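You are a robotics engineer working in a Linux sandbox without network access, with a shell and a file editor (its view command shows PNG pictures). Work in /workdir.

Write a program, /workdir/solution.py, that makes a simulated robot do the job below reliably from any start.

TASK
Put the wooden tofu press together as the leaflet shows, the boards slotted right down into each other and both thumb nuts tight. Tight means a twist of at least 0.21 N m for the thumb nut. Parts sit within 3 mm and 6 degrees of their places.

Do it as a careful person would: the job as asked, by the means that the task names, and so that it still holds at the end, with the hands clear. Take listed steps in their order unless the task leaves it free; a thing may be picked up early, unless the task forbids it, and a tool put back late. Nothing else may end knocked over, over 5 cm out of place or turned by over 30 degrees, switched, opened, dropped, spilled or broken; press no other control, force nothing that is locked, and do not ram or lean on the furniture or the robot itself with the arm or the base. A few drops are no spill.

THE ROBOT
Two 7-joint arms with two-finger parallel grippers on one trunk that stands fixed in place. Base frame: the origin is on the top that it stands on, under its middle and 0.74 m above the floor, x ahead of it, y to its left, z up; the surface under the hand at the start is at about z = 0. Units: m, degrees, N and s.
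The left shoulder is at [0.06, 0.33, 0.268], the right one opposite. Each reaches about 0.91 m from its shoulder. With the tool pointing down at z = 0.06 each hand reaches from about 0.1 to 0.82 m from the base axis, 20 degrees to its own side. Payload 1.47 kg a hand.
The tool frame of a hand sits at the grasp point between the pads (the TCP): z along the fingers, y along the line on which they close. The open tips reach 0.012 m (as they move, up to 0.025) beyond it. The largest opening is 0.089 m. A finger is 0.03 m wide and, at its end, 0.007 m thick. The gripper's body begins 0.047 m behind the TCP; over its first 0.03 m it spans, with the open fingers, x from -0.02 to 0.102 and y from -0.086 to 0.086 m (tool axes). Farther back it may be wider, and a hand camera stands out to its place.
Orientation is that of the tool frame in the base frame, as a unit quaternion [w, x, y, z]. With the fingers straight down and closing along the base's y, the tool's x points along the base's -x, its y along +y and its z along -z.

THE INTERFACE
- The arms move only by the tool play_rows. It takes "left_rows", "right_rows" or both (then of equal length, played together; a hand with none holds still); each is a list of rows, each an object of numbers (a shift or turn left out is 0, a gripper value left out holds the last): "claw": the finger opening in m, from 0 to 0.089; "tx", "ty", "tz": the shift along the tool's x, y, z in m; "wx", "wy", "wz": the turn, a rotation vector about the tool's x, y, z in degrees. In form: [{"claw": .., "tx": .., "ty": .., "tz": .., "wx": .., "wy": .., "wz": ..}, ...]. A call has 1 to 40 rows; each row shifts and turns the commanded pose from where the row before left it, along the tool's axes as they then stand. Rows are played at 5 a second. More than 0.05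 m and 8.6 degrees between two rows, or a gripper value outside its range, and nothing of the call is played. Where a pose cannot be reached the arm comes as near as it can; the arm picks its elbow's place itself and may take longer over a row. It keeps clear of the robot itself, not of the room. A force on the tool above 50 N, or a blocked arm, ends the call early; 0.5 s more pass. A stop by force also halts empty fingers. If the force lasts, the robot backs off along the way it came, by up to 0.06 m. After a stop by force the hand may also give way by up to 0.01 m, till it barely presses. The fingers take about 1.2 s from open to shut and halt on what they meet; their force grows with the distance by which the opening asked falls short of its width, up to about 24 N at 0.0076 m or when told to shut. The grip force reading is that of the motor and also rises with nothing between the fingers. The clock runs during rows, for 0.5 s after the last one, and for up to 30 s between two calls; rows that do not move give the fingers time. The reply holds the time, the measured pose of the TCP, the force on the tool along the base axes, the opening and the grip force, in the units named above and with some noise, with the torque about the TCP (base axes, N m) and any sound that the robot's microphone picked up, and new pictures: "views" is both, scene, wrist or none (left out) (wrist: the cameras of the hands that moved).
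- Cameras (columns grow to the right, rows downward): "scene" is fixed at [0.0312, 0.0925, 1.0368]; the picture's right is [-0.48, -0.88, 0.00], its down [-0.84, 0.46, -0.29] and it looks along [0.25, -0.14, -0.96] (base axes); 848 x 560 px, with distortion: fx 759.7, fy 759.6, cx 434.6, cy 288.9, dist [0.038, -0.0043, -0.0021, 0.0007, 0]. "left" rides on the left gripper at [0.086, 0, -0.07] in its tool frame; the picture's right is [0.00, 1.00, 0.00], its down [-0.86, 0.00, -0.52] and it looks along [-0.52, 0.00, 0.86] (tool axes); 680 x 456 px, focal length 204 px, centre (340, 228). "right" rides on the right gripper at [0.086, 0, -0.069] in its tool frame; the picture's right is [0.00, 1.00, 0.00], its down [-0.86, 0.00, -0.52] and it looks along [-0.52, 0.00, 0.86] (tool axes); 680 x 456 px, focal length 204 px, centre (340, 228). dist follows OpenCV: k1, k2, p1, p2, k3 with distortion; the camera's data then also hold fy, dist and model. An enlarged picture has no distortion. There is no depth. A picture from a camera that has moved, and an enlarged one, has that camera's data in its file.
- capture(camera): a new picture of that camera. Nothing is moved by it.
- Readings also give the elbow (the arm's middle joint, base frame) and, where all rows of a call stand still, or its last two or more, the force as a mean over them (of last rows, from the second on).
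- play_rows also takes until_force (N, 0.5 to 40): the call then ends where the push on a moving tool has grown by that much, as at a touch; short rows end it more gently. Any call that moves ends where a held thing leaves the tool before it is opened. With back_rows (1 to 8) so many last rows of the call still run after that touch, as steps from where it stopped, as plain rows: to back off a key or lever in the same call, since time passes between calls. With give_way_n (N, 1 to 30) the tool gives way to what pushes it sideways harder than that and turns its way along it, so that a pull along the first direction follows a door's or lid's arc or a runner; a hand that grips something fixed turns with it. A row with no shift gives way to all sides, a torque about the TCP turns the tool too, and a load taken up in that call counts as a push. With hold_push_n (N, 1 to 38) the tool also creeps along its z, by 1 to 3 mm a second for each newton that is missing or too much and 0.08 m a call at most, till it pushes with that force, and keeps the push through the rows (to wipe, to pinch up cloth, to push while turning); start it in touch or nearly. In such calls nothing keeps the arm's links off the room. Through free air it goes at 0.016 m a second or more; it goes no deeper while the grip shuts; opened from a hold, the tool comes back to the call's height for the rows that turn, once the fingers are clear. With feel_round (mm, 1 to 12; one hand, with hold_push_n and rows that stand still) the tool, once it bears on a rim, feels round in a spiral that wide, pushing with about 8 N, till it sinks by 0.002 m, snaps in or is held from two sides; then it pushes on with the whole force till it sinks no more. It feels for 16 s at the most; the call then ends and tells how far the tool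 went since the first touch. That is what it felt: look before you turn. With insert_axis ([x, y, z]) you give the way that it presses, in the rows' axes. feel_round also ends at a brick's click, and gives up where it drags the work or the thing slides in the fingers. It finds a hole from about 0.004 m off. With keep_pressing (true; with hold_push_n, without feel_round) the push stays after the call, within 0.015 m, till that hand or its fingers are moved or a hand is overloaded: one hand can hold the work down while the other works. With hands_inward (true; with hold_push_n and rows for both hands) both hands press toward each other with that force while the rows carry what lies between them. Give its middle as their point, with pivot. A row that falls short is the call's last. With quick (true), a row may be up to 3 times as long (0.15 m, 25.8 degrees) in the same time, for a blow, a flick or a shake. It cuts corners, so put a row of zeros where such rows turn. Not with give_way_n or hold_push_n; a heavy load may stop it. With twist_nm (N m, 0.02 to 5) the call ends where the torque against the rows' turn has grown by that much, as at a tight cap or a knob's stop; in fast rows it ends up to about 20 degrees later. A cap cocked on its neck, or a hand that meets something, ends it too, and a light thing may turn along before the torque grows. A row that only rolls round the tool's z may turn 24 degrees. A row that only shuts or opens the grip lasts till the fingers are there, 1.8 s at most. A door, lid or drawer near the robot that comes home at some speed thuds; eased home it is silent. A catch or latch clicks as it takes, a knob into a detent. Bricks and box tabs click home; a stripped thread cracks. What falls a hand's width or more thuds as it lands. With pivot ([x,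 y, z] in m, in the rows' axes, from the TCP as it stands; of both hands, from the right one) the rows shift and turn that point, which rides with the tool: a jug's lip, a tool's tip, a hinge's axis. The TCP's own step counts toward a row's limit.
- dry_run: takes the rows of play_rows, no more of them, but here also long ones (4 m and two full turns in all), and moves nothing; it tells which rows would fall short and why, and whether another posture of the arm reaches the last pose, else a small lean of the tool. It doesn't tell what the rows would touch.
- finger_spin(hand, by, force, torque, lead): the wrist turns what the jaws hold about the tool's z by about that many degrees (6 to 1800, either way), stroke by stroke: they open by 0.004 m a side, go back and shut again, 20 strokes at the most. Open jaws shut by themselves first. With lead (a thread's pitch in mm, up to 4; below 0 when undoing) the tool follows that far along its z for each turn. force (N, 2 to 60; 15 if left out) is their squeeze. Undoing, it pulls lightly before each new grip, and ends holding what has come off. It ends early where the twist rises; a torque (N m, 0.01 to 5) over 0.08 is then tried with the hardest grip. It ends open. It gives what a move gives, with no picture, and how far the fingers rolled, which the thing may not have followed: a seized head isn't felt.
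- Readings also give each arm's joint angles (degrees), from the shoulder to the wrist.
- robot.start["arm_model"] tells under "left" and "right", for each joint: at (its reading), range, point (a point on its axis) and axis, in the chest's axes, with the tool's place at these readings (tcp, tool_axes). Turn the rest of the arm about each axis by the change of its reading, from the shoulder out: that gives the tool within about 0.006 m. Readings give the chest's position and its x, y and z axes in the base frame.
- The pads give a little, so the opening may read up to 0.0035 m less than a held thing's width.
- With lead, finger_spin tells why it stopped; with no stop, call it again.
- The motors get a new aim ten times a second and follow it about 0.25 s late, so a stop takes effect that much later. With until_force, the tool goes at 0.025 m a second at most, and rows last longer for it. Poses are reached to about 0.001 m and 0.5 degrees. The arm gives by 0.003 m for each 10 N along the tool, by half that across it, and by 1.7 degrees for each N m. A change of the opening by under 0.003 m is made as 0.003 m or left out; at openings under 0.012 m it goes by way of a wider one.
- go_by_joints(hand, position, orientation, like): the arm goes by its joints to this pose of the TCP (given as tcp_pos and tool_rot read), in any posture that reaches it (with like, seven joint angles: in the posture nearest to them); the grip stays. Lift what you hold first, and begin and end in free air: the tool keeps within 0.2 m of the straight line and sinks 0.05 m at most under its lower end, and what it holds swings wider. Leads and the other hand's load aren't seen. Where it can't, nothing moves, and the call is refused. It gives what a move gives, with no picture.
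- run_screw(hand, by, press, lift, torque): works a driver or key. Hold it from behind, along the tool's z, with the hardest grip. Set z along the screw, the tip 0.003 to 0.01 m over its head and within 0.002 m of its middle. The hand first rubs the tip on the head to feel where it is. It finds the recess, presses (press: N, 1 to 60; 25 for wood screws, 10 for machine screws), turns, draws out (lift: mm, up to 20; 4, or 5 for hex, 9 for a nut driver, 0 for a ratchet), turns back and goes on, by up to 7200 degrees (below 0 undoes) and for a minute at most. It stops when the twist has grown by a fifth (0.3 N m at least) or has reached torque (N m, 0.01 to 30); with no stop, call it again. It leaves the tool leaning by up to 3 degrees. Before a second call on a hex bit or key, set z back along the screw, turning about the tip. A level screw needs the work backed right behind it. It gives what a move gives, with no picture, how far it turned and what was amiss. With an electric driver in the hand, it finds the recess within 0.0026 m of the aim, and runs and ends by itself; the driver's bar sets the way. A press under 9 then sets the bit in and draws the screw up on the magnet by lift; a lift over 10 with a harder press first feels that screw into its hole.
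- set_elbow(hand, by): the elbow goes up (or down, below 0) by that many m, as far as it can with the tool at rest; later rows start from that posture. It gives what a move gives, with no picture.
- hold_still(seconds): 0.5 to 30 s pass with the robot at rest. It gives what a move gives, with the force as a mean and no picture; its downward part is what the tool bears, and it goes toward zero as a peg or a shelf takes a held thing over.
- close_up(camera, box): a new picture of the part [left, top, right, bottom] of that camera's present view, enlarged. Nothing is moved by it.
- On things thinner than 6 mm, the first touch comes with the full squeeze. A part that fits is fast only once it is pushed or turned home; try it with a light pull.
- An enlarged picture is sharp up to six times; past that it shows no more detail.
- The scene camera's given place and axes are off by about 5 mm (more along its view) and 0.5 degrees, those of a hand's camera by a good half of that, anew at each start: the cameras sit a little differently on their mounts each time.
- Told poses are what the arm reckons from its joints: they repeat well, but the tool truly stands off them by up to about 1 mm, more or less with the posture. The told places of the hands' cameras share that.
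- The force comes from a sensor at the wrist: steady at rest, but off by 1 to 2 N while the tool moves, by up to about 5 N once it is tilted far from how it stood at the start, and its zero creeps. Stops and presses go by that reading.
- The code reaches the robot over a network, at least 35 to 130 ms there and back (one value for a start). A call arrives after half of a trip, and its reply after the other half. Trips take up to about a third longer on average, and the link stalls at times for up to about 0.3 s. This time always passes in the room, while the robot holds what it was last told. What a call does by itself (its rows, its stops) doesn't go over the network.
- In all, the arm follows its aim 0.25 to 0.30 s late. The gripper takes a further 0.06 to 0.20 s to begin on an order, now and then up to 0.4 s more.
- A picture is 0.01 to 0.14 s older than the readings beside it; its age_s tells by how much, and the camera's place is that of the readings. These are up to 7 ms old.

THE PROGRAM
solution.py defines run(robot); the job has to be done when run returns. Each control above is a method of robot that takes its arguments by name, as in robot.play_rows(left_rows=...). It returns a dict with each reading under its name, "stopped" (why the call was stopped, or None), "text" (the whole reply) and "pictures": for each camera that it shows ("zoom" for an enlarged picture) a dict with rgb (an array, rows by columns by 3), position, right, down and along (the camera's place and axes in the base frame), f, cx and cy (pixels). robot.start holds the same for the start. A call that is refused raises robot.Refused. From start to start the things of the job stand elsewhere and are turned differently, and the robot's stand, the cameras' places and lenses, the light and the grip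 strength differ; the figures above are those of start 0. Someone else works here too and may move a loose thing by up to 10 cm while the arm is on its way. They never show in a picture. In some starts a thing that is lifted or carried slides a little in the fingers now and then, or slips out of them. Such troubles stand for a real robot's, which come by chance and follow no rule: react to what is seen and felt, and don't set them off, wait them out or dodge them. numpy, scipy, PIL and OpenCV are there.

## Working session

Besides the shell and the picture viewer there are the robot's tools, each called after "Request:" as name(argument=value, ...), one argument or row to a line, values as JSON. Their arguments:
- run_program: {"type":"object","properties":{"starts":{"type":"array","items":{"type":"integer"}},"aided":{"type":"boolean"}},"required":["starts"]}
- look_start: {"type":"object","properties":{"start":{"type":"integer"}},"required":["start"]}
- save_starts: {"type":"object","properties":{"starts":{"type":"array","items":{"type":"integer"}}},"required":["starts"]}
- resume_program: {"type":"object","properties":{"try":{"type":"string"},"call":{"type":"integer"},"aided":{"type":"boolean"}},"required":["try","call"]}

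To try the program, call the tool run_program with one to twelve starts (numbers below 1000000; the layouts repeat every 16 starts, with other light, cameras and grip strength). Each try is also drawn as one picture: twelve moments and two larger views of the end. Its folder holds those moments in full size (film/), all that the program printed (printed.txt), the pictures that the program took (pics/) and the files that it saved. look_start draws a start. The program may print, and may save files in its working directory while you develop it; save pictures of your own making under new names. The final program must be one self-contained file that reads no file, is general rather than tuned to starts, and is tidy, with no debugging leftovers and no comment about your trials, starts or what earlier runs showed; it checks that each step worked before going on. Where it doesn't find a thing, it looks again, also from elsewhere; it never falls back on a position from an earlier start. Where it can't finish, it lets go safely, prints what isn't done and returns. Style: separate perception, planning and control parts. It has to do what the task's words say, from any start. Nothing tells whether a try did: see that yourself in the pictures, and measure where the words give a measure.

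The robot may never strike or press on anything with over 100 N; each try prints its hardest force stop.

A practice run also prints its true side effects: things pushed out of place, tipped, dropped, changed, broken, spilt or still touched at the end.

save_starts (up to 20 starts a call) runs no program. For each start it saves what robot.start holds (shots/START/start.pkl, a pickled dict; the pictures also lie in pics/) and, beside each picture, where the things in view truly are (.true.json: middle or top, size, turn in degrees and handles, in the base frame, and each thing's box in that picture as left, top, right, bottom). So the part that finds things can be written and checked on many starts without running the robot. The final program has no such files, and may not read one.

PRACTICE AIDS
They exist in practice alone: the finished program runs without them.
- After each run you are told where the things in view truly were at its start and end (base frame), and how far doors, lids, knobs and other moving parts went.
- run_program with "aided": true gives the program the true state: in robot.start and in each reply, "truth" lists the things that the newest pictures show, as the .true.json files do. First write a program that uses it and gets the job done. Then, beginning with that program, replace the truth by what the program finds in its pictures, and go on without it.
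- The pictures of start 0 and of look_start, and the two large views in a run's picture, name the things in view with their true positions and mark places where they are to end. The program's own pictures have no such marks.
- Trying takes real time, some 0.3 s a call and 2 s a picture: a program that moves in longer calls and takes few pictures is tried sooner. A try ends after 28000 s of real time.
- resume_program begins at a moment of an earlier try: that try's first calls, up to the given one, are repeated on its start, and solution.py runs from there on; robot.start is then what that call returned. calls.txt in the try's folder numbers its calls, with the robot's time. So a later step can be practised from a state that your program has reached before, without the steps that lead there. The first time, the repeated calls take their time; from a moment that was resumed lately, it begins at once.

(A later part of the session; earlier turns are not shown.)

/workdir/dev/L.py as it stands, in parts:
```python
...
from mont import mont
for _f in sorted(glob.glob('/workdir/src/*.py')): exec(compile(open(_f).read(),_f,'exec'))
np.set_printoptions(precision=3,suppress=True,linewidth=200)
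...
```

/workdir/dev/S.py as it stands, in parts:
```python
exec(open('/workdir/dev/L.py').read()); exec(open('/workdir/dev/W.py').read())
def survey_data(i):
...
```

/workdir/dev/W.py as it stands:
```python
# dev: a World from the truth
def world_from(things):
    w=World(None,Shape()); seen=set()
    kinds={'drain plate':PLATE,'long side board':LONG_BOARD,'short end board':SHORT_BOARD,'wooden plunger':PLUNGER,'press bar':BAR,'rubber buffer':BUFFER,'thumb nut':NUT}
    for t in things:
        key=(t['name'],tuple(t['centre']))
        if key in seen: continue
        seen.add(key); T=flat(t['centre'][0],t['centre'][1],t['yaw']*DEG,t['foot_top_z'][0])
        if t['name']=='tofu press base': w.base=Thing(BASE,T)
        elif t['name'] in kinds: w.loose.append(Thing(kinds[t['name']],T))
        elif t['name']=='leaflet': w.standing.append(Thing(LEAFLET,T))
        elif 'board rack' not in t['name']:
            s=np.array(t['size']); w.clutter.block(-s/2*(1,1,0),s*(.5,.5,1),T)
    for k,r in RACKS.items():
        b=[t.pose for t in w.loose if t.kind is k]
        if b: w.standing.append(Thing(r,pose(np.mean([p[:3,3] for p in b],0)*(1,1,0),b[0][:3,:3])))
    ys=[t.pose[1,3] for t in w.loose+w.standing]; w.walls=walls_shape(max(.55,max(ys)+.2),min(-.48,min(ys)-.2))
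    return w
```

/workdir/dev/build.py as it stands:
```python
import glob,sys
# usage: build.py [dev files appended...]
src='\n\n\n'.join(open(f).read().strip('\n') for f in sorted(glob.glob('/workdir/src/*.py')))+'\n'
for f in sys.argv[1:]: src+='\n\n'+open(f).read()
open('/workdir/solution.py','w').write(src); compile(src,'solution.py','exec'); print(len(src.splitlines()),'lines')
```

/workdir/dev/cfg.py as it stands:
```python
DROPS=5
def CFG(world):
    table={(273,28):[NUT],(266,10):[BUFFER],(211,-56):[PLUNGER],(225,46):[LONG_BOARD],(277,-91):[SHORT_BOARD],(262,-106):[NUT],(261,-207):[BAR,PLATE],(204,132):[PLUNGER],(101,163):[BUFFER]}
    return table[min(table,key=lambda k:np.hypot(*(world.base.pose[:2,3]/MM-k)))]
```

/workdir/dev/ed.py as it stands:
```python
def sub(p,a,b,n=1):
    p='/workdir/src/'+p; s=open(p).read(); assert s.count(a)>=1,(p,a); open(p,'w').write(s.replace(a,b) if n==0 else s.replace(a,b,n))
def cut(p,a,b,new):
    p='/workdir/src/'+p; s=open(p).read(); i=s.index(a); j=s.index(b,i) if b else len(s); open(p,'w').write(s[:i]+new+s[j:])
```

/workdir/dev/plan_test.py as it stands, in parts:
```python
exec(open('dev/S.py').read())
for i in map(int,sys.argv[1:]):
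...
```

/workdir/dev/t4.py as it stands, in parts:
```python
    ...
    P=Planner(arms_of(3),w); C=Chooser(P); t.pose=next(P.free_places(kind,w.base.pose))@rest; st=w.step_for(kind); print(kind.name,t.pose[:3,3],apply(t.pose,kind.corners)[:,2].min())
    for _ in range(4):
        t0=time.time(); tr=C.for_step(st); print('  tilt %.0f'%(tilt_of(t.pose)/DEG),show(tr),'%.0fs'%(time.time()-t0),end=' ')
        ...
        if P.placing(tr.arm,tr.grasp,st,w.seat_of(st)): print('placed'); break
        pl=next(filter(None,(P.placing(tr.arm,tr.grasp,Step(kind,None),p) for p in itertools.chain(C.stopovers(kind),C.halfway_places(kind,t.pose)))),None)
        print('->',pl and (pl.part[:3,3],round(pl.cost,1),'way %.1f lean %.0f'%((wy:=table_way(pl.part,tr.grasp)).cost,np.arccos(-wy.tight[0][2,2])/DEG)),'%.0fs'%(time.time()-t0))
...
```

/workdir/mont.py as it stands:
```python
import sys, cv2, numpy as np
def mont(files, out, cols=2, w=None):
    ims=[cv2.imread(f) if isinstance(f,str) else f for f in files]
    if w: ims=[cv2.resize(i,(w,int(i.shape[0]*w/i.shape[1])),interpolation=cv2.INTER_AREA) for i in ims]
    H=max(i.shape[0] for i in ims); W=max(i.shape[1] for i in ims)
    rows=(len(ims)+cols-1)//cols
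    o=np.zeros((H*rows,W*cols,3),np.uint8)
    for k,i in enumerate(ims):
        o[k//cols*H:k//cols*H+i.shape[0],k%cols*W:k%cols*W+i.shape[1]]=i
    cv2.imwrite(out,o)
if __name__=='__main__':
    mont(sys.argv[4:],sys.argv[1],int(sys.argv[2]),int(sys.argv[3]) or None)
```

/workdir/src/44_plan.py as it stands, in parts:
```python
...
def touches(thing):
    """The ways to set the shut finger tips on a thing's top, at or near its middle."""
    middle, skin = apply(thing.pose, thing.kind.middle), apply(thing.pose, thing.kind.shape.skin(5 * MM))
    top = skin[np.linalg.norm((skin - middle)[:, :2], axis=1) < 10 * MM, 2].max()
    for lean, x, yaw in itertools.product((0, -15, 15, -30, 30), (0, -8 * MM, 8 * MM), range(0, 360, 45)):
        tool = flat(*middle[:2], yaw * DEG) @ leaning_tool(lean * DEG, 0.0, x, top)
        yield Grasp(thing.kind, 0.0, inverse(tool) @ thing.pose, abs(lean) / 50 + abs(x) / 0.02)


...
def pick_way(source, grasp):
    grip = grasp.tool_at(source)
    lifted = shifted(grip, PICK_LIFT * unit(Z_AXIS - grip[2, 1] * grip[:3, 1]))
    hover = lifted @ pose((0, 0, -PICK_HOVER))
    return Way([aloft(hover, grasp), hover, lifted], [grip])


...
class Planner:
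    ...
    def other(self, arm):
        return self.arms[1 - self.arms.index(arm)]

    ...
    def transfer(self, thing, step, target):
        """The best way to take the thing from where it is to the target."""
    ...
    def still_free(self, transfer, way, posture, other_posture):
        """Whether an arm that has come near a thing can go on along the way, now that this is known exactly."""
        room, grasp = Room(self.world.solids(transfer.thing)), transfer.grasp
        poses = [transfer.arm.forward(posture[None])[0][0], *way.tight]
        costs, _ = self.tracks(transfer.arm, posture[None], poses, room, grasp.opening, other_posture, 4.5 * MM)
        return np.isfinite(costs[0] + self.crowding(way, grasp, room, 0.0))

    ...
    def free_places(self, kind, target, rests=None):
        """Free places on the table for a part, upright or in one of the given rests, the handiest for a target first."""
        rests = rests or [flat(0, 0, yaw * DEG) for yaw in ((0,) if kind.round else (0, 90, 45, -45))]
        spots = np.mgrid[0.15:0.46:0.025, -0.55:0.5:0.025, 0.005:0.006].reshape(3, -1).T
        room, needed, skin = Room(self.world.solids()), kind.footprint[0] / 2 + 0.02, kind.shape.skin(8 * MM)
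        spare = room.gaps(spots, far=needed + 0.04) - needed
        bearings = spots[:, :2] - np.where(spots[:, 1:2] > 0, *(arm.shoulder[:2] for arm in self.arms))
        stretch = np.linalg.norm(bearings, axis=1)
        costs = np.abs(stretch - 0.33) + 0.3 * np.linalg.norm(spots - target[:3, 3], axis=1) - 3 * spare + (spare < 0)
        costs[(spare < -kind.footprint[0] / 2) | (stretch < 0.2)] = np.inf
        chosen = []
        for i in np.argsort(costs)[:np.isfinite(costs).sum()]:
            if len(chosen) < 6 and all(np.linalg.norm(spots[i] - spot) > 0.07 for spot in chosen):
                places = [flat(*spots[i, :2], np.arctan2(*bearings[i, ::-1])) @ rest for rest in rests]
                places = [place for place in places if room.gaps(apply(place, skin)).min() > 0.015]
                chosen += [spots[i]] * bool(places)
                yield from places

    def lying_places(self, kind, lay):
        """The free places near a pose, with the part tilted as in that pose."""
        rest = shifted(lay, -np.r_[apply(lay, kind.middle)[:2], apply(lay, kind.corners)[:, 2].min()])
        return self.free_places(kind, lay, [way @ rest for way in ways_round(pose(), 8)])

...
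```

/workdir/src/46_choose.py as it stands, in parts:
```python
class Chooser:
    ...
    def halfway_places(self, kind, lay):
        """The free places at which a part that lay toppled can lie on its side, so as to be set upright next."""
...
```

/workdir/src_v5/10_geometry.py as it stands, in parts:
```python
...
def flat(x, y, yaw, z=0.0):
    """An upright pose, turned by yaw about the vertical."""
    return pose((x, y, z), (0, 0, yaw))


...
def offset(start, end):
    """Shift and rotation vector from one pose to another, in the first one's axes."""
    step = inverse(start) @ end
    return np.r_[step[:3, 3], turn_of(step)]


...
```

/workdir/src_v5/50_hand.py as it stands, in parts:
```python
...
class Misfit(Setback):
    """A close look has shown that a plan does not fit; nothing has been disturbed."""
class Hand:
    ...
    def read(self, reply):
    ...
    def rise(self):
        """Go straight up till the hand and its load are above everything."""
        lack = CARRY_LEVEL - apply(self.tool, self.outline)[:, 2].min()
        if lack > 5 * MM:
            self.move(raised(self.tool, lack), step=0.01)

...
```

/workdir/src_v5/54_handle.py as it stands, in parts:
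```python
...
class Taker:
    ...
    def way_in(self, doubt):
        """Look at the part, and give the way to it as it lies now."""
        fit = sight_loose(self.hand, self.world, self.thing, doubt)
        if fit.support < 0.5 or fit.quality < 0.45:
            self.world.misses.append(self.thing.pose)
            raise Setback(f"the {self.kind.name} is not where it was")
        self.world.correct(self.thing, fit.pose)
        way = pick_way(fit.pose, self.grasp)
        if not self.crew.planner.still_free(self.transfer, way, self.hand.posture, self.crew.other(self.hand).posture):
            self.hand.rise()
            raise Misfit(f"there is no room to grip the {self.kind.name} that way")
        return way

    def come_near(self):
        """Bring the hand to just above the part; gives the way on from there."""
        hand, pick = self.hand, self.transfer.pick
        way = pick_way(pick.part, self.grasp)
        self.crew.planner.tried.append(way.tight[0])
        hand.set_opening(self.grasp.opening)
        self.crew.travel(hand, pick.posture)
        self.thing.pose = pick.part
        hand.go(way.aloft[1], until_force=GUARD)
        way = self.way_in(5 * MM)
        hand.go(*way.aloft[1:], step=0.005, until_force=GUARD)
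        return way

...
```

```bash
cd /workdir; cat > /tmp/e.py <<'E'
exec(open('/workdir/dev/ed.py').read())
sub('44_plan.py','''        rests = rests or [flat''','''        ample = 0.12 if rests else 0.04    # a toppled part needs room for a hand that leans
        rests = rests or [flat''')
sub('44_plan.py',"far=needed + 0.04) - needed","far=needed + ample) - needed")
E
python3 /tmp/e.py; python3 - <<'E'
s=open('/workdir/dev/t4.py').read()
s=s.replace("C.halfway_places(kind,t.pose)))","C.halfway_places(kind,t.pose),P.lying_places(kind,t.pose)))").replace("for _ in range(4)","for _ in range(5)")
open('/workdir/dev/t4.py','w').write(s)
E
(OMP_NUM_THREADS=1 python3 dev/plan_test.py 10 14 9 5 > /tmp/p1.txt 2>&1 &); OMP_NUM_THREADS=1 timeout 570 python3 dev/t4.py; cat /tmp/p1.txt
```

```text
[np.float64(0.37), np.float64(0.37), np.float64(0.38), np.float64(0.35), np.float64(0.38), np.float64(0.36), np.float64(0.34), np.float64(0.4), np.float64(0.47), np.float64(0.35), np.float64(0.37), np.float64(0.41), np.float64(0.32), np.float64(0.36), np.float64(0.4)]
thumb nut [ 0.15  -0.025  0.018] 0.0009999999999999974
  tilt 180 L c2.1/0.1 g[  0.   0.  -9. 180.] 107s -> (array([0.35 , 0.275, 0.017]), np.float64(0.0), 'way 0.0 lean 0') 157s
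  tilt 180 L c3.4/0.1 g[ 14.   0. -11. 130.] 22s -> (array([0.357, 0.28 , 0.014]), np.float64(0.1), 'way 0.0 lean 40') 35s
  tilt 90 R c2.8/0.7 g[-14.   0.  30.  50.] 2s -> (array([0.375, 0.225, 0.   ]), np.float64(0.7), 'way 0.5 lean 35') 4s
  tilt 0 L c0.0/0.0 g[ 0.  0. 28.  0.] 2s placed

thumb nut [ 0.144 -0.018  0.015] 0.0010497496387155362
  tilt 90 L c4.8/0.0 g[-17.   0.  11.  80.] 2s -> (array([0.375, 0.225, 0.   ]), np.float64(1.5), 'way 1.4 lean 58') 4s
  tilt 0 L c0.0/0.0 g[ 0.  0. 28.  0.] 2s placed

thumb nut [ 0.156 -0.032  0.015] 0.0010497496387155362
  tilt 90 L c6.2/1.5 g[-17.   0.  11.  80.] 3s -> (array([0.375, 0.225, 0.   ]), np.float64(1.5), 'way 1.4 lean 58') 4s
  tilt 0 L c0.0/0.0 g[ 0.  0. 28.  0.] 2s placed

buffer [0.383 0.227 0.011] 0.0003748159108202479
  tilt 90 L c5.3/0.4 g[-21.   0.  14.  60.] 4s -> (array([0.375, 0.225, 0.   ]), np.float64(1.2), 'way 1.2 lean 38') 6s
  tilt 0 L c0.0/0.0 g[ 0.  0. 28.  0.] 2s placed

buffer [0.367 0.228 0.011] 0.0003748159108202479
  tilt 90 L c5.1/0.0 g[-19.   0.  10.  80.] 3s -> (array([0.375, 0.225, 0.   ]), np.float64(1.5), 'way 1.4 lean 58') 5s
  tilt 0 L c0.0/0.0 g[ 0.  0. 28.  0.] 2s placed

plunger [ 0.15 -0.05  0.03] -0.0003352562897739053
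  tilt 110 R c5.1/0.5 g[-0. 19. 38. 80.] 1s -> (array([0.325, 0.311, 0.03 ]), np.float64(0.3), 'way 0.0 lean 31') 9s
  tilt 110 L c6.6/0.8 g[-0. 16. 42. 65.] 3s -> (array([0.375, 0.3  , 0.   ]), np.float64(0.8), 'way 0.7 lean 43') 3s
  tilt 0 L c0.0/0.0 g[ 0.  0. 66.  0.] 0s placed

plunger [ 0.15  -0.05   0.049] -2.3491662084727805e-05
  tilt 112 R c8.4/2.3 g[21.  0. 43. 70.] 3s -> (array([0.375, 0.3  , 0.   ]), np.float64(1.7), 'way 0.7 lean 48') 3s
  tilt 0 L c0.0/0.0 g[ 0.  0. 66.  0.] 0s placed

10 ASIDE [0.17 0.31]->[ 0.38 -0.23] drain L c2.2/1.1 r22 130s | short L c3.5/0.0 r11 1s | ASIDE [0.18 0.44]->[0.35 0.18] buffe L c1.0/0.8 r11 19s total 196s
```

```bash
cd /workdir; sed "s#/workdir/src/#/workdir/src_v5/#" dev/L.py > /tmp/L5.py; sed "s#/workdir/dev/L.py#/tmp/L5.py#" dev/S.py > /tmp/S5.py; sed "s#dev/S.py#/tmp/S5.py#" dev/plan_test.py > /tmp/plan5.py; OMP_NUM_THREADS=1 timeout 570 python3 /tmp/plan5.py 10 14; cat /tmp/p1.txt
```

```text
10 ASIDE [0.17 0.31]->[ 0.38 -0.23] drain L c2.2/1.1 r22 149s | short L c3.5/0.0 r11 1s | ASIDE [0.18 0.44]->[0.35 0.18] buffe L c1.0/0.8 r11 20s total 221s
14 drain R c1.0/0.6 r11 17s | short R c3.3/0.0 r11 1s | thumb L c0.3/0.0 r11 20s | ASIDE [ 0.09 -0.25]->[0.35 0.18] thumb L c2.4/1.2 r12 48s total 115s
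10 ASIDE [0.17 0.31]->[ 0.38 -0.23] drain L c2.2/1.1 r22 130s | short L c3.5/0.0 r11 1s | ASIDE [0.18 0.44]->[0.35 0.18] buffe L c1.0/0.8 r11 19s total 196s
14 drain R c1.0/0.6 r11 18s | short R c3.3/0.0 r11 1s | thumb L c0.3/0.0 r11 21s | ASIDE [ 0.09 -0.25]->[0.35 0.18] thumb R c2.7/1.2 r11 52s total 121s
9 drain R c1.3/0.6 r11 107s | short R c3.6/0.0 r11 1s | ASIDE [ 0.11 -0.44]->[ 0.4 -0.3] thumb R c1.2/0.8 r11 46s | thumb R c0.3/0.0 r11 26s | ASIDE [ 0.11 -0.25]->[ 0.22 -0.05] thumb R c2.7/1.2 r11 45s total 266s
```

```bash
cd /workdir; sleep 100; cat /tmp/p1.txt | tail -1; python3 dev/build.py dev/dbg.py dev/cfg.py dev/drill.py
```

```text
5 drain R c1.2/0.6 r11 26s | short R c3.3/0.0 r11 1s total 65s
2854 lines
```

Request:
run_program(
  starts=[7,15,3,11,23],
  aided=true,
)

```text
start 7: the program ran to its end; ended at 600 s after 323 calls; force stops 0; side effects: none; picture: runs/044_start7/film.png
truly, at the start (base frame, m): tofu press base middle [0.225, 0.046, 0.067], turned -93.0 degrees; drain plate middle [0.207, 0.337, 0.006], turned -52.0 degrees; long side board middle [0.337, -0.161, 0.04], turned -179.0 degrees; short end board middle [0.373, -0.288, 0.035], turned -178.0 degrees; long side board middle [0.337, -0.203, 0.04], turned -179.0 degrees; short end board middle [0.374, -0.33, 0.035], turned -178.0 degrees; wooden plunger middle [0.356, 0.262, 0.029], turned 68.0 degrees; press bar middle [0.37, 0.069, 0.007], turned -84.0 degrees; rubber buffer middle [0.43, 0.025, 0.008], turned 28.0 degrees; rubber buffer middle [0.179, -0.123, 0.008], turned -51.0 degrees; thumb nut middle [0.116, -0.19, 0.009], turned -176.0 degrees; thumb nut middle [0.269, -0.257, 0.009], turned 82.0 degrees; leaflet middle [0.564, -0.017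, 0.133], turned -91.0 degrees; long board rack middle [0.337, -0.182, 0.01], turned -89.0 degrees; short board rack middle [0.373, -0.309, 0.01], turned -88.0 degrees; iron pot prong middle [0.345, 0.425, 0.044], turned -180.0 degrees
truly, at the end (base frame, m): tofu press base middle [0.225, 0.046, 0.067], turned -93.0 degrees; drain plate middle [0.207, 0.337, 0.006], turned -52.0 degrees; long side board middle [0.337, -0.161, 0.04], turned -179.0 degrees; short end board middle [0.373, -0.287, 0.035], turned -179.0 degrees; long side board middle [0.301, -0.099, 0.03], turned -1.0 degrees; short end board middle [0.374, -0.329, 0.035], turned -179.0 degrees; wooden plunger middle [0.356, 0.262, 0.029], turned 68.0 degrees; press bar middle [0.37, 0.069, 0.007], turned -84.0 degrees; rubber buffer middle [0.43, 0.025, 0.008], turned 28.0 degrees; rubber buffer middle [0.179, -0.123, 0.008], turned -51.0 degrees; thumb nut middle [0.116, -0.19, 0.009], turned -176.0 degrees; thumb nut middle [0.269, -0.257, 0.009], turned 82.0 degrees
Setback: the long board is not between the fingers.
Setback: the long board is not between the fingers.
Setback: the long board is not between the fingers.
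Setback: the long board is not between the fingers.
Setback: the long board is not between the fingers.

start 15: the program ran to its end; ended at 922 s after 496 calls; force stops 0; side effects: tp drain was dropped, not set down; tp bar was dropped, not set down; picture: runs/044_start15/film.png
truly, at the start (base frame, m): tofu press base middle [0.261, -0.207, 0.067], turned -87.0 degrees; drain plate middle [0.148, 0.08, 0.006], turned -139.0 degrees; long side board middle [0.364, -0.389, 0.04], turned -179.0 degrees; short end board middle [0.411, -0.528, 0.035], turned -163.0 degrees; long side board middle [0.365, -0.431, 0.04], turned -179.0 degrees; short end board middle [0.424, -0.568, 0.035], turned -163.0 degrees; wooden plunger middle [0.405, 0.018, 0.029], turned -121.0 degrees; press bar middle [0.381, -0.236, 0.007], turned -92.0 degrees; rubber buffer middle [0.168, -0.262, 0.008], turned 99.0 degrees; rubber buffer middle [0.457, -0.168, 0.008], turned 167.0 degrees; thumb nut middle [0.12, -0.458, 0.009], turned 143.0 degrees; thumb nut middle [0.252, -0.519, 0.009], turned 64.0 degrees; short board rack middle [0.417, -0.548, 0.01], turned -73.0 degrees; long board rack middle [0.364, -0.41, 0.01], turned -89.0 degrees; leaflet middle [0.593, -0.227, 0.133], turned -88.0 degrees; iron pot prong middle [0.345, 0.175, 0.044], turned -180.0 degrees
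truly, at the end (base frame, m): tofu press base middle [0.261, -0.207, 0.067], turned -87.0 degrees; drain plate middle [0.275, 0.05, 0.006], turned 127.0 degrees; long side board middle [0.364, -0.389, 0.04], turned -179.0 degrees; short end board middle [0.411, -0.528, 0.035], turned -163.0 degrees; long side board middle [0.365, -0.431, 0.04], turned -179.0 degrees; short end board middle [0.424, -0.568, 0.035], turned -163.0 degrees; wooden plunger middle [0.405, 0.018, 0.029], turned -121.0 degrees; press bar middle [0.401, -0.251, 0.007], turned -77.0 degrees; rubber buffer middle [0.199, -0.025, 0.008], turned -40.0 degrees; rubber buffer middle [0.457, -0.168, 0.008], turned 167.0 degrees; thumb nut middle [0.12, -0.458, 0.009], turned 143.0 degrees; thumb nut middle [0.252, -0.519, 0.009], turned 64.0 degrees
Setback: the press bar is not between the fingers.
Setback: the press bar is not between the fingers.
Setback: the press bar is not between the fingers.
Setback: the press bar is not between the fingers.
Setback: the press bar is not between the fingers.
Setback: the drain plate is not between the fingers.
Setback: the drain plate is not between the fingers.
Setback: the drain plate is not between the fingers.
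Setback: the drain plate is not between the fingers.
Setback: the drain plate is not between the fingers.

start 3: the program ran to its end; ended at 970 s after 380 calls; force stops 0; side effects: none; picture: runs/044_start3/film.png
truly, at the start (base frame, m): tofu press base middle [0.273, 0.028, 0.067], turned -80.0 degrees; drain plate middle [0.069, 0.206, 0.006], turned -75.0 degrees; long side board middle [0.36, -0.144, 0.04], turned -169.0 degrees; short end board middle [0.317, -0.276, 0.035], turned -176.0 degrees; long side board middle [0.368, -0.185, 0.04], turned -169.0 degrees; short end board middle [0.319, -0.318, 0.035], turned -176.0 degrees; wooden plunger middle [0.348, 0.27, 0.029], turned 160.0 degrees; press bar middle [0.408, 0.068, 0.007], turned -86.0 degrees; rubber buffer middle [0.148, 0.046, 0.008], turned 154.0 degrees; rubber buffer middle [0.074, 0.015, 0.008], turned 145.0 degrees; thumb nut middle [0.12, -0.142, 0.009], turned 148.0 degrees; thumb nut middle [0.169, -0.233, 0.009], turned 76.0 degrees; leaflet middle [0.593, 0.036, 0.133], turned -87.0 degrees; iron pot prong middle [0.345, 0.425, 0.044], turned -180.0 degrees; long board rack middle [0.364, -0.165, 0.01], turned -79.0 degrees; iron pot prong middle [0.345, 0.465, 0.044], turned -180.0 degrees
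truly, at the end (base frame, m): tofu press base middle [0.273, 0.028, 0.067], turned -80.0 degrees; drain plate middle [0.069, 0.206, 0.006], turned -75.0 degrees; long side board middle [0.36, -0.144, 0.04], turned -169.0 degrees; short end board middle [0.317, -0.276, 0.035], turned -176.0 degrees; long side board middle [0.368, -0.185, 0.04], turned -169.0 degrees; short end board middle [0.319, -0.318, 0.035], turned -176.0 degrees; wooden plunger middle [0.348, 0.27, 0.029], turned 160.0 degrees; press bar middle [0.408, 0.068, 0.007], turned -86.0 degrees; rubber buffer middle [0.148, 0.046, 0.008], turned 154.0 degrees; rubber buffer middle [0.074, 0.015, 0.008], turned 145.0 degrees; thumb nut middle [0.07, -0.02, 0.009], turned -150.0 degrees; thumb nut middle [0.169, -0.233, 0.009], turned 76.0 degrees
Setback: the thumb nut is not between the fingers.
Setback: the thumb nut is not between the fingers.
Setback: there is no room to grip the thumb nut that way.
Setback: the thumb nut is out of reach.
Setback: there is no room to grip the thumb nut that way.
Setback: the thumb nut is out of reach.
Setback: there is no room to grip the thumb nut that way.
Setback: the thumb nut is out of reach.
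Setback: there is no room to grip the thumb nut that way.
Setback: the thumb nut is out of reach.
Setback: there is no room to grip the thumb nut that way.
Setback: the thumb nut is out of reach.
Setback: there is no room to grip the thumb nut that way.
Setback: the thumb nut is out of reach.
Setback: there is no room to grip the thumb nut that way.
Setback: the thumb nut is out of reach.
Setback: there is no room to grip the thumb nut that way.
Setback: the thumb nut is out of reach.
Setback: there is no room to grip the thumb nut that way.
Setback: the thumb nut is out of reach.

start 11: the program ran to its end; ended at 1162 s after 495 calls; force stops 0; side effects: none; picture: runs/044_start11/film.png
truly, at the start (base frame, m): tofu press base middle [0.262, -0.106, 0.067], turned -88.0 degrees; drain plate middle [0.227, 0.228, 0.006], turned -144.0 degrees; long side board middle [0.349, -0.259, 0.04], turned 178.0 degrees; short end board middle [0.208, -0.412, 0.035], turned -163.0 degrees; long side board middle [0.348, -0.301, 0.04], turned 178.0 degrees; short end board middle [0.22, -0.452, 0.035], turned -163.0 degrees; wooden plunger middle [0.437, 0.204, 0.029], turned -115.0 degrees; press bar middle [0.394, 0.013, 0.007], turned -101.0 degrees; rubber buffer middle [0.086, -0.036, 0.008], turned 28.0 degrees; rubber buffer middle [0.176, 0.052, 0.008], turned -35.0 degrees; thumb nut middle [0.018, -0.16, 0.009], turned 33.0 degrees; thumb nut middle [0.173, -0.265, 0.009], turned 114.0 degrees; long board rack middle [0.348, -0.28, 0.01], turned -92.0 degrees; leaflet middle [0.609, -0.007, 0.133], turned -89.0 degrees; iron pot prong middle [0.345, 0.325, 0.044], turned -180.0 degrees; short board rack middle [0.214, -0.432, 0.01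], turned -73.0 degrees
truly, at the end (base frame, m): tofu press base middle [0.262, -0.106, 0.067], turned -88.0 degrees; drain plate middle [0.227, 0.228, 0.006], turned -144.0 degrees; long side board middle [0.349, -0.259, 0.04], turned 178.0 degrees; short end board middle [0.208, -0.412, 0.035], turned -163.0 degrees; long side board middle [0.348, -0.301, 0.04], turned 178.0 degrees; short end board middle [0.22, -0.452, 0.035], turned -163.0 degrees; wooden plunger middle [0.437, 0.204, 0.029], turned -115.0 degrees; press bar middle [0.394, 0.013, 0.007], turned -101.0 degrees; rubber buffer middle [0.086, -0.036, 0.008], turned 28.0 degrees; rubber buffer middle [0.176, 0.052, 0.008], turned -35.0 degrees; thumb nut middle [0.318, 0.133, 0.016], turned -28.0 degrees; thumb nut middle [0.376, -0.425, 0.009], turned -152.0 degrees
Setback: the thumb nut is not between the fingers.
Setback: there is no room to grip the thumb nut that way.
Setback: the thumb nut is not between the fingers.
Setback: the thumb nut is not between the fingers.
Setback: the thumb nut is not between the fingers.
Setback: the thumb nut is not between the fingers.
Setback: the thumb nut is not where it was.
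Setback: no thumb nut is in sight.
Setback: there is no room to grip the thumb nut that way.

start 23: the program ran to its end; ended at 546 s after 292 calls; force stops 0; side effects: none; picture: runs/044_start23/film.png
truly, at the start (base frame, m): tofu press base middle [0.225, 0.046, 0.067], turned -93.0 degrees; drain plate middle [0.207, 0.338, 0.006], turned -52.0 degrees; long side board middle [0.337, -0.161, 0.04], turned -179.0 degrees; short end board middle [0.373, -0.288, 0.035], turned -178.0 degrees; long side board middle [0.337, -0.203, 0.04], turned -179.0 degrees; short end board middle [0.374, -0.33, 0.035], turned -178.0 degrees; wooden plunger middle [0.355, 0.262, 0.029], turned 68.0 degrees; press bar middle [0.37, 0.069, 0.007], turned -84.0 degrees; rubber buffer middle [0.43, 0.026, 0.008], turned 28.0 degrees; rubber buffer middle [0.179, -0.123, 0.008], turned -51.0 degrees; thumb nut middle [0.116, -0.19, 0.009], turned -176.0 degrees; thumb nut middle [0.27, -0.257, 0.009], turned 82.0 degrees; long board rack middle [0.337, -0.182, 0.01], turned -89.0 degrees; short board rack middle [0.374, -0.309, 0.01], turned -88.0 degrees; leaflet middle [0.564, -0.017, 0.133], turned -91.0 degrees; iron pot prong middle [0.345, 0.425, 0.044], turned -180.0 degrees
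truly, at the end (base frame, m): tofu press base middle [0.225, 0.046, 0.067], turned -93.0 degrees; drain plate middle [0.207, 0.338, 0.006], turned -52.0 degrees; long side board middle [0.337, -0.161, 0.04], turned -179.0 degrees; short end board middle [0.373, -0.288, 0.035], turned -178.0 degrees; long side board middle [0.375, -0.425, 0.03], turned -17.0 degrees; short end board middle [0.374, -0.33, 0.035], turned -178.0 degrees; wooden plunger middle [0.355, 0.262, 0.029], turned 68.0 degrees; press bar middle [0.37, 0.069, 0.007], turned -84.0 degrees; rubber buffer middle [0.43, 0.026, 0.008], turned 28.0 degrees; rubber buffer middle [0.179, -0.123, 0.008], turned -51.0 degrees; thumb nut middle [0.116, -0.19, 0.009], turned -176.0 degrees; thumb nut middle [0.27, -0.257, 0.009], turned 82.0 degrees
Setback: the long board is not between the fingers.
Setback: the long board is not between the fingers.
Setback: the long board is not between the fingers.
Setback: the long board is not between the fingers.
Setback: the long board is not between the fingers.
```

```bash
cd /workdir; (OMP_NUM_THREADS=1 python3 dev/plan_test.py 0 1 2 3 4 6 7 8 11 12 13 15 > /tmp/p2.txt 2>&1 &) ; grep -vE "SURVEY" runs/044_start3/log.txt | cut -c1-170 | sed -n '24,42p'; echo; grep -E "TRUE|READY|>>>|==|SHORT|HEARD" runs/044_start11/log.txt | cut -c1-150 | tail -32;  for s in 7 23 15; do echo; grep -E "TRUE|==" runs/044_start$s/log.txt | cut -c1-110 | grep -v "tilt 0 grasp" | cut -c14-; done
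```

```text
  92  193.3   stop right row 13:  F [ 0.1 -0.2  1.2] op 30.8 z 29.3
  94  199.0 == TAKE thumb nut right cost 3.5 [150.01 -50.01  17.02] tilt 180 grasp [ 9.69 -0.  ]
  98  227.9   see#14 loose s0.90 w0.87 n251 [  1.1    0.46  -0.63  -0.    -0.   -14.86] ERR [ 1.6 -0.  -0.1] tilt 180/180
 101  233.2   see#15 loose s0.83 w0.70 n222 [0. 0. 0. 0. 0. 0.] ERR [ 1.4 -0.1 -0.7] tilt 180/180
 103  236.3   gripped 30.8 28.0 [ 0.56 -0.    0.75 -0.    0.23  0.  ]
 106  240.6   see#16 held0.5 s0.89 w0.78 n227 [ 0.14  0.02 -0.24  0.01  0.4  -0.22] ERR [ 0.8 -0.3 -0.3] tilt 180/180
 106  240.6   see#17 held6.0 s0.91 w0.77 n232 [ 0.32  0.01 -0.43  0.01  0.53 -0.25] ERR [ 0.6 -0.3 -0.3] tilt 180/180
 106  240.6 == SET DOWN thumb nut [152.6  -41.91  14.45] tilt 90
 112  259.4   see#18 held0.5 s0.85 w0.81 n216 [ 0.22  0.03 -0.27  0.01  0.46 -0.17] ERR [-0.1 -1.  -0.6] tilt 90/90
 112  259.4   see#19 held6.0 s0.85 w0.77 n217 [ 0.27 -0.   -0.26  0.01  0.19  0.03] ERR [-0.4 -1.  -0.6] tilt 90/90
 114  269.5   stop right row 13:  F [-0.7 -0.5  1.3] op 30.8 z 27.7
 120  288.2 == TAKE thumb nut left cost 5.6 [152.6  -41.91  14.45] tilt 90 grasp [18.82 -0.  ]
 124  297.4   see#20 loose s0.97 w0.96 n239 [ -0.69   0.59  -0.94  -0.44   0.08 -15.  ] ERR [-0.3 -0.5 -0.6] tilt 90/90
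 127  302.9   see#21 loose s0.94 w0.90 n229 [ -0.5    0.21   0.06   0.1   -0.07 -15.  ] ERR [-0.8 -0.4 -0.6] tilt 90/90
 129  305.4   gripped 30.8 28.3 [ 0.02 -0.    0.14  0.   -0.13 -0.  ]
 132  309.6   see#22 held0.5 s0.98 w0.97 n213 [-0.04  0.08 -0.06  0.05  0.06 -0.45] ERR [-0.5 -0.5 -0.4] tilt 90/90
 132  309.6   see#23 held6.0 s0.98 w0.97 n213 [-0.02  0.08 -0.08  0.05  0.06 -0.44] ERR [-0.5 -0.5 -0.4] tilt 90/90
 132  309.6 == SET DOWN thumb nut [150. -50.   0.] tilt 0
 137  317.8   see#24 held0.5 s1.00 w0.99 n216 [-0.03  0.08 -0.09  0.05  0.1  -0.43] ERR [-0.1 -0.2 -0.2] tilt 22/22

 221  450.6    TRUE [([318.0, 133.0, 16.0], 90, -28.0), ([439.0, -486.0, 9.0], 180, 118.0)]
 221  450.6 == TAKE thumb nut right cost 5.3 [ 437.71 -483.45   14.24] tilt 180 grasp [ 9.69 -0.  ]
 235  507.0 == SET DOWN thumb nut [ 452.96 -467.03   14.45] tilt 90
 244  538.3 == TAKE thumb nut right cost 6.1 [ 452.96 -467.03   14.45] tilt 90 grasp [16.85 -0.  ]
 258  561.5 == SET DOWN thumb nut [ 375. -425.    0.] tilt 0
 266  584.4 == TAKE thumb nut right cost 0.0 [ 375. -425.    0.] tilt 0 grasp [0. 0.]
 281  611.0 #### READY 4 thumb nut
 287  624.0 >>> Setback: the thumb nut is not between the fingers.
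 306  633.4    TRUE [([318.0, 133.0, 16.0], 90, -28.0), ([348.0, -334.0, 11.0], 16, -178.0)]
 307  665.7 == TAKE thumb nut right cost 0.3 [ 346.72 -329.28    3.23] tilt 16 grasp [  1.65 -10.  ]
 320  689.0 == SET DOWN thumb nut [ 375. -425.    0.] tilt 0
 326  708.3 == TAKE thumb nut right cost 0.0 [ 375. -425.    0.] tilt 0 grasp [0. 0.]
 338  727.8 #### READY 5 thumb nut
 341  734.1   HEARD thud
 342  736.3 >>> Setback: the thumb nut is not between the fingers.
 361  744.3    TRUE [([318.0, 133.0, 16.0], 90, -28.0), ([458.0, -273.0, 9.0], 180, 102.0)]
 362  776.6 == TAKE thumb nut right cost 7.5 [ 343.96 -316.55   30.06] tilt 84 grasp [-13.71   0.  ]
 367  786.7 >>> Setback: the thumb nut is not where it was.
 384  796.4    TRUE [([318.0, 133.0, 16.0], 90, -28.0), ([458.0, -273.0, 9.0], 180, 102.0)]
 384  796.4 >>> Setback: no thumb nut is in sight.
 400  830.0    TRUE [([318.0, 133.0, 16.0], 90, -28.0), ([458.0, -273.0, 9.0], 180, 102.0)]
 401  862.3 == TAKE thumb nut right cost 0.1 [ 457.74 -271.38    0.  ] tilt 0 grasp [0. 0.]
 407  877.8 >>> Setback: there is no room to grip the thumb nut that way.
 407  877.8 == TAKE thumb nut right cost 2.6 [ 456.81 -272.89   17.54] tilt 180 grasp [ 3.41 -0.  ]
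 419  926.4 == SET DOWN thumb nut [ 450. -475.   17.] tilt 180
 425  975.3 == TAKE thumb nut right cost 3.5 [ 450. -475.   17.] tilt 180 grasp [ 9.69 -0.  ]
 438 1021.3 == SET DOWN thumb nut [ 452.96 -467.03   14.45] tilt 90
 447 1057.9 == TAKE thumb nut right cost 7.1 [ 452.96 -467.03   14.45] tilt 90 grasp [16.85 -0.  ]
 462 1084.8 == SET DOWN thumb nut [ 375. -425.    0.] tilt 0
 470 1108.0 == TAKE thumb nut right cost 0.0 [ 375. -425.    0.] tilt 0 grasp [0. 0.]
 484 1133.0 #### READY 6 thumb nut
 484 1133.0 == SET DOWN thumb nut [ 375. -425.    0.] tilt 0

  TRUE [([207.0, 337.0, 6.0], 0, -52.0)]
  TRUE [([337.0, -161.0, 40.0], 0, -179.0), ([337.0, -203.0, 40.0], 0, -179.0)]
  TRUE [([337.0, -161.0, 40.0], 0, -179.0), ([428.0, -433.0, 30.0], 0, 160.0)]
  TRUE [([337.0, -161.0, 40.0], 0, -179.0), ([332.0, -379.0, 10.0], 79, 165.0)]
= TAKE long board right cost 4.6 [ 322.81 -405.46   -0.13] tilt 79 grasp [35.99 -7.85]
= HAND OVER right
  TRUE [([337.0, -161.0, 40.0], 0, -179.0), ([254.0, 37.0, 32.0], 88, 162.0)]
= TAKE long board left cost 0.0 [262.56  67.97  29.72] tilt 88 grasp [ -20.   -127.28]
= HAND OVER left
  TRUE [([337.0, -161.0, 40.0], 0, -179.0), ([387.0, -399.0, 9.0], 85, 154.0)]
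= TAKE long board right cost 0.3 [ 373.11 -425.07    3.4 ] tilt 89 grasp [25.  0.]
= HAND OVER right
  TRUE [([337.0, -161.0, 40.0], 0, -179.0), ([331.0, -28.0, 16.0], 79, 114.0)]
= TAKE long board right cost 0.6 [357.45 -13.25  10.3 ] tilt 79 grasp [35.99 -7.85]
= HAND OVER right
= SET DOWN long board [ 300. -100.    0.] tilt 0

  TRUE [([207.0, 338.0, 6.0], 0, -52.0)]
  TRUE [([337.0, -161.0, 40.0], 0, -179.0), ([337.0, -203.0, 40.0], 0, -179.0)]
  TRUE [([337.0, -161.0, 40.0], 0, -179.0), ([482.0, -360.0, 10.0], 101, -170.0)]
= TAKE long board right cost 2.2 [ 475.67 -329.55   12.99] tilt 101 grasp [-20.   0.]
= HAND OVER right
  TRUE [([337.0, -161.0, 40.0], 0, -179.0), ([395.0, -25.0, 18.0], 92, 56.0)]
= TAKE long board left cost 0.0 [368.71  -7.39  17.72] tilt 90 grasp [20.  0.]
= HAND OVER left
  TRUE [([337.0, -161.0, 40.0], 0, -179.0), ([361.0, -423.0, 30.0], 0, -17.0)]
  TRUE [([337.0, -161.0, 40.0], 0, -179.0), ([342.0, -450.0, 30.0], 0, -19.0)]
  TRUE [([337.0, -161.0, 40.0], 0, -179.0), ([435.0, -446.0, 30.0], 0, -17.0)]
= TAKE long board right cost 0.5 [ 434.09 -445.07   -0.65] tilt 1 grasp [0. 0.]
= SET DOWN long board [ 375. -425.    0.] tilt 0

  TRUE [([148.0, 80.0, 6.0], 0, -139.0)]
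  TRUE [([381.0, -236.0, 7.0], 0, -92.0)]
= SET DOWN buffer [200. -25.   0.] tilt 0
  TRUE [([397.0, -248.0, 7.0], 0, -73.0)]
  TRUE [([399.0, -251.0, 7.0], 0, 100.0)]
  TRUE [([402.0, -257.0, 7.0], 0, -77.0)]
  TRUE [([406.0, -259.0, 7.0], 0, 103.0)]
  TRUE [([391.0, -246.0, 7.0], 0, -60.0)]
= SET DOWN press bar [ 400. -250.    0.] tilt 0
  TRUE [([148.0, 80.0, 6.0], 0, -139.0)]
  TRUE [([275.0, 42.0, 6.0], 0, -40.0)]
  TRUE [([282.0, 41.0, 6.0], 0, -27.0)]
  TRUE [([280.0, 36.0, 6.0], 0, -51.0)]
  TRUE [([270.0, 52.0, 6.0], 0, 123.0)]
  TRUE [([282.0, 46.0, 6.0], 0, 85.0)]
= SET DOWN drain plate [275.  50.   0.] tilt 0
```

```bash
cd /workdir; grep -vE "SURVEY" runs/044_start3/log.txt | cut -c1-170 | sed -n '10,23p;43,72p'
```

```text
  52   79.3   see#6 held6.0 s0.94 w0.94 n182 [ 0.2  -0.02 -0.14 -0.    0.27  0.25] ERR [0.6 0.2 0. ]
  52   79.3 #### READY 1 thumb nut
  58   92.9 DROPPED at [158.15 -63.26 122.36]
  58   92.9 >>> Setback: the thumb nut is not between the fingers.
  75   99.5    TRUE [([196.0, 6.0, 9.0], 180, -29.0), ([169.0, -233.0, 9.0], 0, 76.0)]
  75   99.5 == TAKE thumb nut right cost 3.4 [197.6    5.95  17.9 ] tilt 180 grasp [ 1.65 -0.  ]
  80  140.0   see#8 loose s0.83 w0.82 n241 [0. 0. 0. 0. 0. 0.] ERR [ 0.4  0.8 -0.2] tilt 180/180
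  83  145.4   see#9 loose s0.82 w0.76 n154 [0. 0. 0. 0. 0. 0.] ERR [ 0.8  0.6 -0.5] tilt 180/180
  85  148.0   gripped 30.8 27.9 [ 0.28 -0.   -0.59  0.    0.   -0.  ]
  88  152.0   see#10 held0.5 s0.77 w0.76 n185 [ 0.17 -0.04 -0.14 -0.01  0.16 -0.42] ERR [ 0.6  0.6 -0.2] tilt 180/180
  88  152.0   see#11 held6.0 s0.76 w0.75 n181 [ 0.24 -0.05 -0.23  0.    0.24 -0.47] ERR [ 0.5  0.6 -0.3] tilt 180/180
  88  152.0 == SET DOWN thumb nut [150.01 -50.01  17.02] tilt 180
  90  183.2   see#12 held0.5 s0.81 w0.75 n193 [ 0.14 -0.04 -0.1  -0.02  0.17 -0.32] ERR [ 0.2 -0.  -0.5] tilt 180/180
  90  183.2   see#13 held6.0 s0.82 w0.75 n195 [ 0.02 -0.   -0.02 -0.02  0.1   0.08] ERR [ 0.1 -0.  -0.5] tilt 180/180
 137  317.8   see#25 held6.0 s1.00 w0.99 n216 [ 0.03 -0.   -0.05  0.05  0.03 -0.02] ERR [-0.1 -0.2 -0.2] tilt 22/22
 139  328.4   stop left row 13:  F [-0.4  0.9  1.1] op 30.8 z 29.1
 141  334.4 == TAKE thumb nut left cost 0.2 [150. -50.   0.] tilt 0 grasp [0. 0.]
 149  355.2   see#26 loose s0.89 w0.87 n219 [ -0.58   1.68  -0.02   0.     0.   -15.1 ] ERR [ 0.6 -0.1 -0.5]
 152  360.8   see#27 loose s0.93 w0.91 n210 [  0.06   0.01   0.35   0.     0.   -14.73] ERR [ 0.6 -0.1 -0.2]
 154  363.3   gripped 31.9 27.8 [ 0.36  0.   -0.05  0.    0.06  0.  ]
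 157  367.5   see#28 held0.5 s0.92 w0.89 n183 [ 0.05 -0.01 -0.15  0.02  0.12 -0.33] ERR [ 0.  -0.1 -0.3]
 157  367.5   see#29 held6.0 s0.91 w0.88 n182 [ 0.16 -0.01 -0.24  0.02  0.21 -0.32] ERR [-0.1 -0.1 -0.2]
 157  367.5 #### READY 2 thumb nut
 161  378.9 DROPPED at [150.71 -29.04  84.5 ]
 161  378.9 >>> Setback: the thumb nut is not between the fingers.
 180  387.7    TRUE [([70.0, -20.0, 9.0], 0, -150.0), ([169.0, -233.0, 9.0], 0, 76.0)]
 181  415.8 == TAKE thumb nut left cost 0.6 [ 70.08 -19.82  -0.  ] tilt 0 grasp [  5.38 -30.  ]
 186  426.3   see#31 loose s0.93 w0.90 n225 [  0.46   0.6    0.18   0.     0.   -15.  ] ERR [ 0.4  0.5 -0.3]
 187  429.6 >>> Setback: there is no room to grip the thumb nut that way.
 187  429.6 >>> Setback: the thumb nut is out of reach.
 203  445.1    TRUE [([70.0, -20.0, 9.0], 0, -150.0), ([169.0, -233.0, 9.0], 0, 76.0)]
 203  445.1 == TAKE thumb nut left cost 0.6 [ 71.13 -20.64  -0.  ] tilt 0 grasp [  5.38 -30.  ]
 208  485.3   see#33 loose s0.95 w0.92 n230 [  1.64   0.58   0.08   0.     0.   -17.03] ERR [ 0.3  0.4 -0.4]
 209  488.6 >>> Setback: there is no room to grip the thumb nut that way.
 209  488.6 >>> Setback: the thumb nut is out of reach.
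 227  506.9    TRUE [([70.0, -20.0, 9.0], 0, -150.0), ([169.0, -233.0, 9.0], 0, 76.0)]
 228  539.5 == TAKE thumb nut left cost 0.6 [ 69.72 -19.41  -0.14] tilt 2 grasp [  5.38 -30.  ]
 233  549.2   see#35 loose s0.90 w0.88 n224 [  -0.24   -0.83   17.99 -178.91   19.74   -0.  ] ERR [ 0.3  0.6 -0.5]
 234  554.9 >>> Setback: there is no room to grip the thumb nut that way.
 234  554.9 >>> Setback: the thumb nut is out of reach.
 252  571.8    TRUE [([70.0, -20.0, 9.0], 0, -150.0), ([169.0, -233.0, 9.0], 0, 76.0)]
 253  604.3 == TAKE thumb nut left cost 0.6 [ 70.63 -19.18   0.27] tilt 1 grasp [  5.38 -30.  ]
 258  614.8   see#37 loose s0.93 w0.90 n225 [ -0.24   1.47  -0.39   0.01   0.01 -16.17] ERR [-0.2  0.5 -0.6]
 259  618.1 >>> Setback: there is no room to grip the thumb nut that way.
```

```bash
cd /workdir; cat > /tmp/e.py <<'E'
exec(open('/workdir/dev/ed.py').read())
cut('54_handle.py',"        way = pick_way(fit.pose, self.grasp)\n","    def come_near",'''        as_planned = fit.pose @ flat(0, 0, offset(fit.pose, self.transfer.pick.part)[5])
        for place in [fit.pose] + [as_planned] * self.kind.round:    # the pads can turn a round part
            way = pick_way(place, self.grasp)
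            if self.crew.planner.still_free(self.transfer, way, self.hand.posture, self.crew.other(self.hand).posture):
                return way
        self.hand.rise()
        raise Misfit(f"there is no room to grip the {self.kind.name} that way")

''')
sub('44_plan.py',"(0, -15, 15, -30, 30)","(0, -15, 15, -30, 30, -45, 45)")
E
python3 /tmp/e.py; awk 'length>120{print FILENAME": "FNR": "length}' src/*.py; sleep 420; cat /tmp/p2.txt
```

```text
src/22_kit.py: 90: 124
src/44_plan.py: 343: 121
0 drain R c1.3/0.6 r11 15s | short R c3.3/0.0 r11 2s total 61s
1 drain L c1.1/0.6 r11 55s | short R c3.5/0.0 r21 2s total 104s
2 drain R c1.1/0.6 r11 26s | long  R c1.4/0.2 r11 16s | short R c3.6/0.0 r21 2s | ASIDE [-0.03  0.24]->[0.32 0.12] buffe L c0.8/0.6 r33 35s total 115s
3 drain R c1.4/0.6 r11 21s | short L c3.5/0.0 r11 1s | ASIDE [0.07 0.02]->[0.38 0.22] buffe L c1.4/1.2 r11 12s total 67s
```

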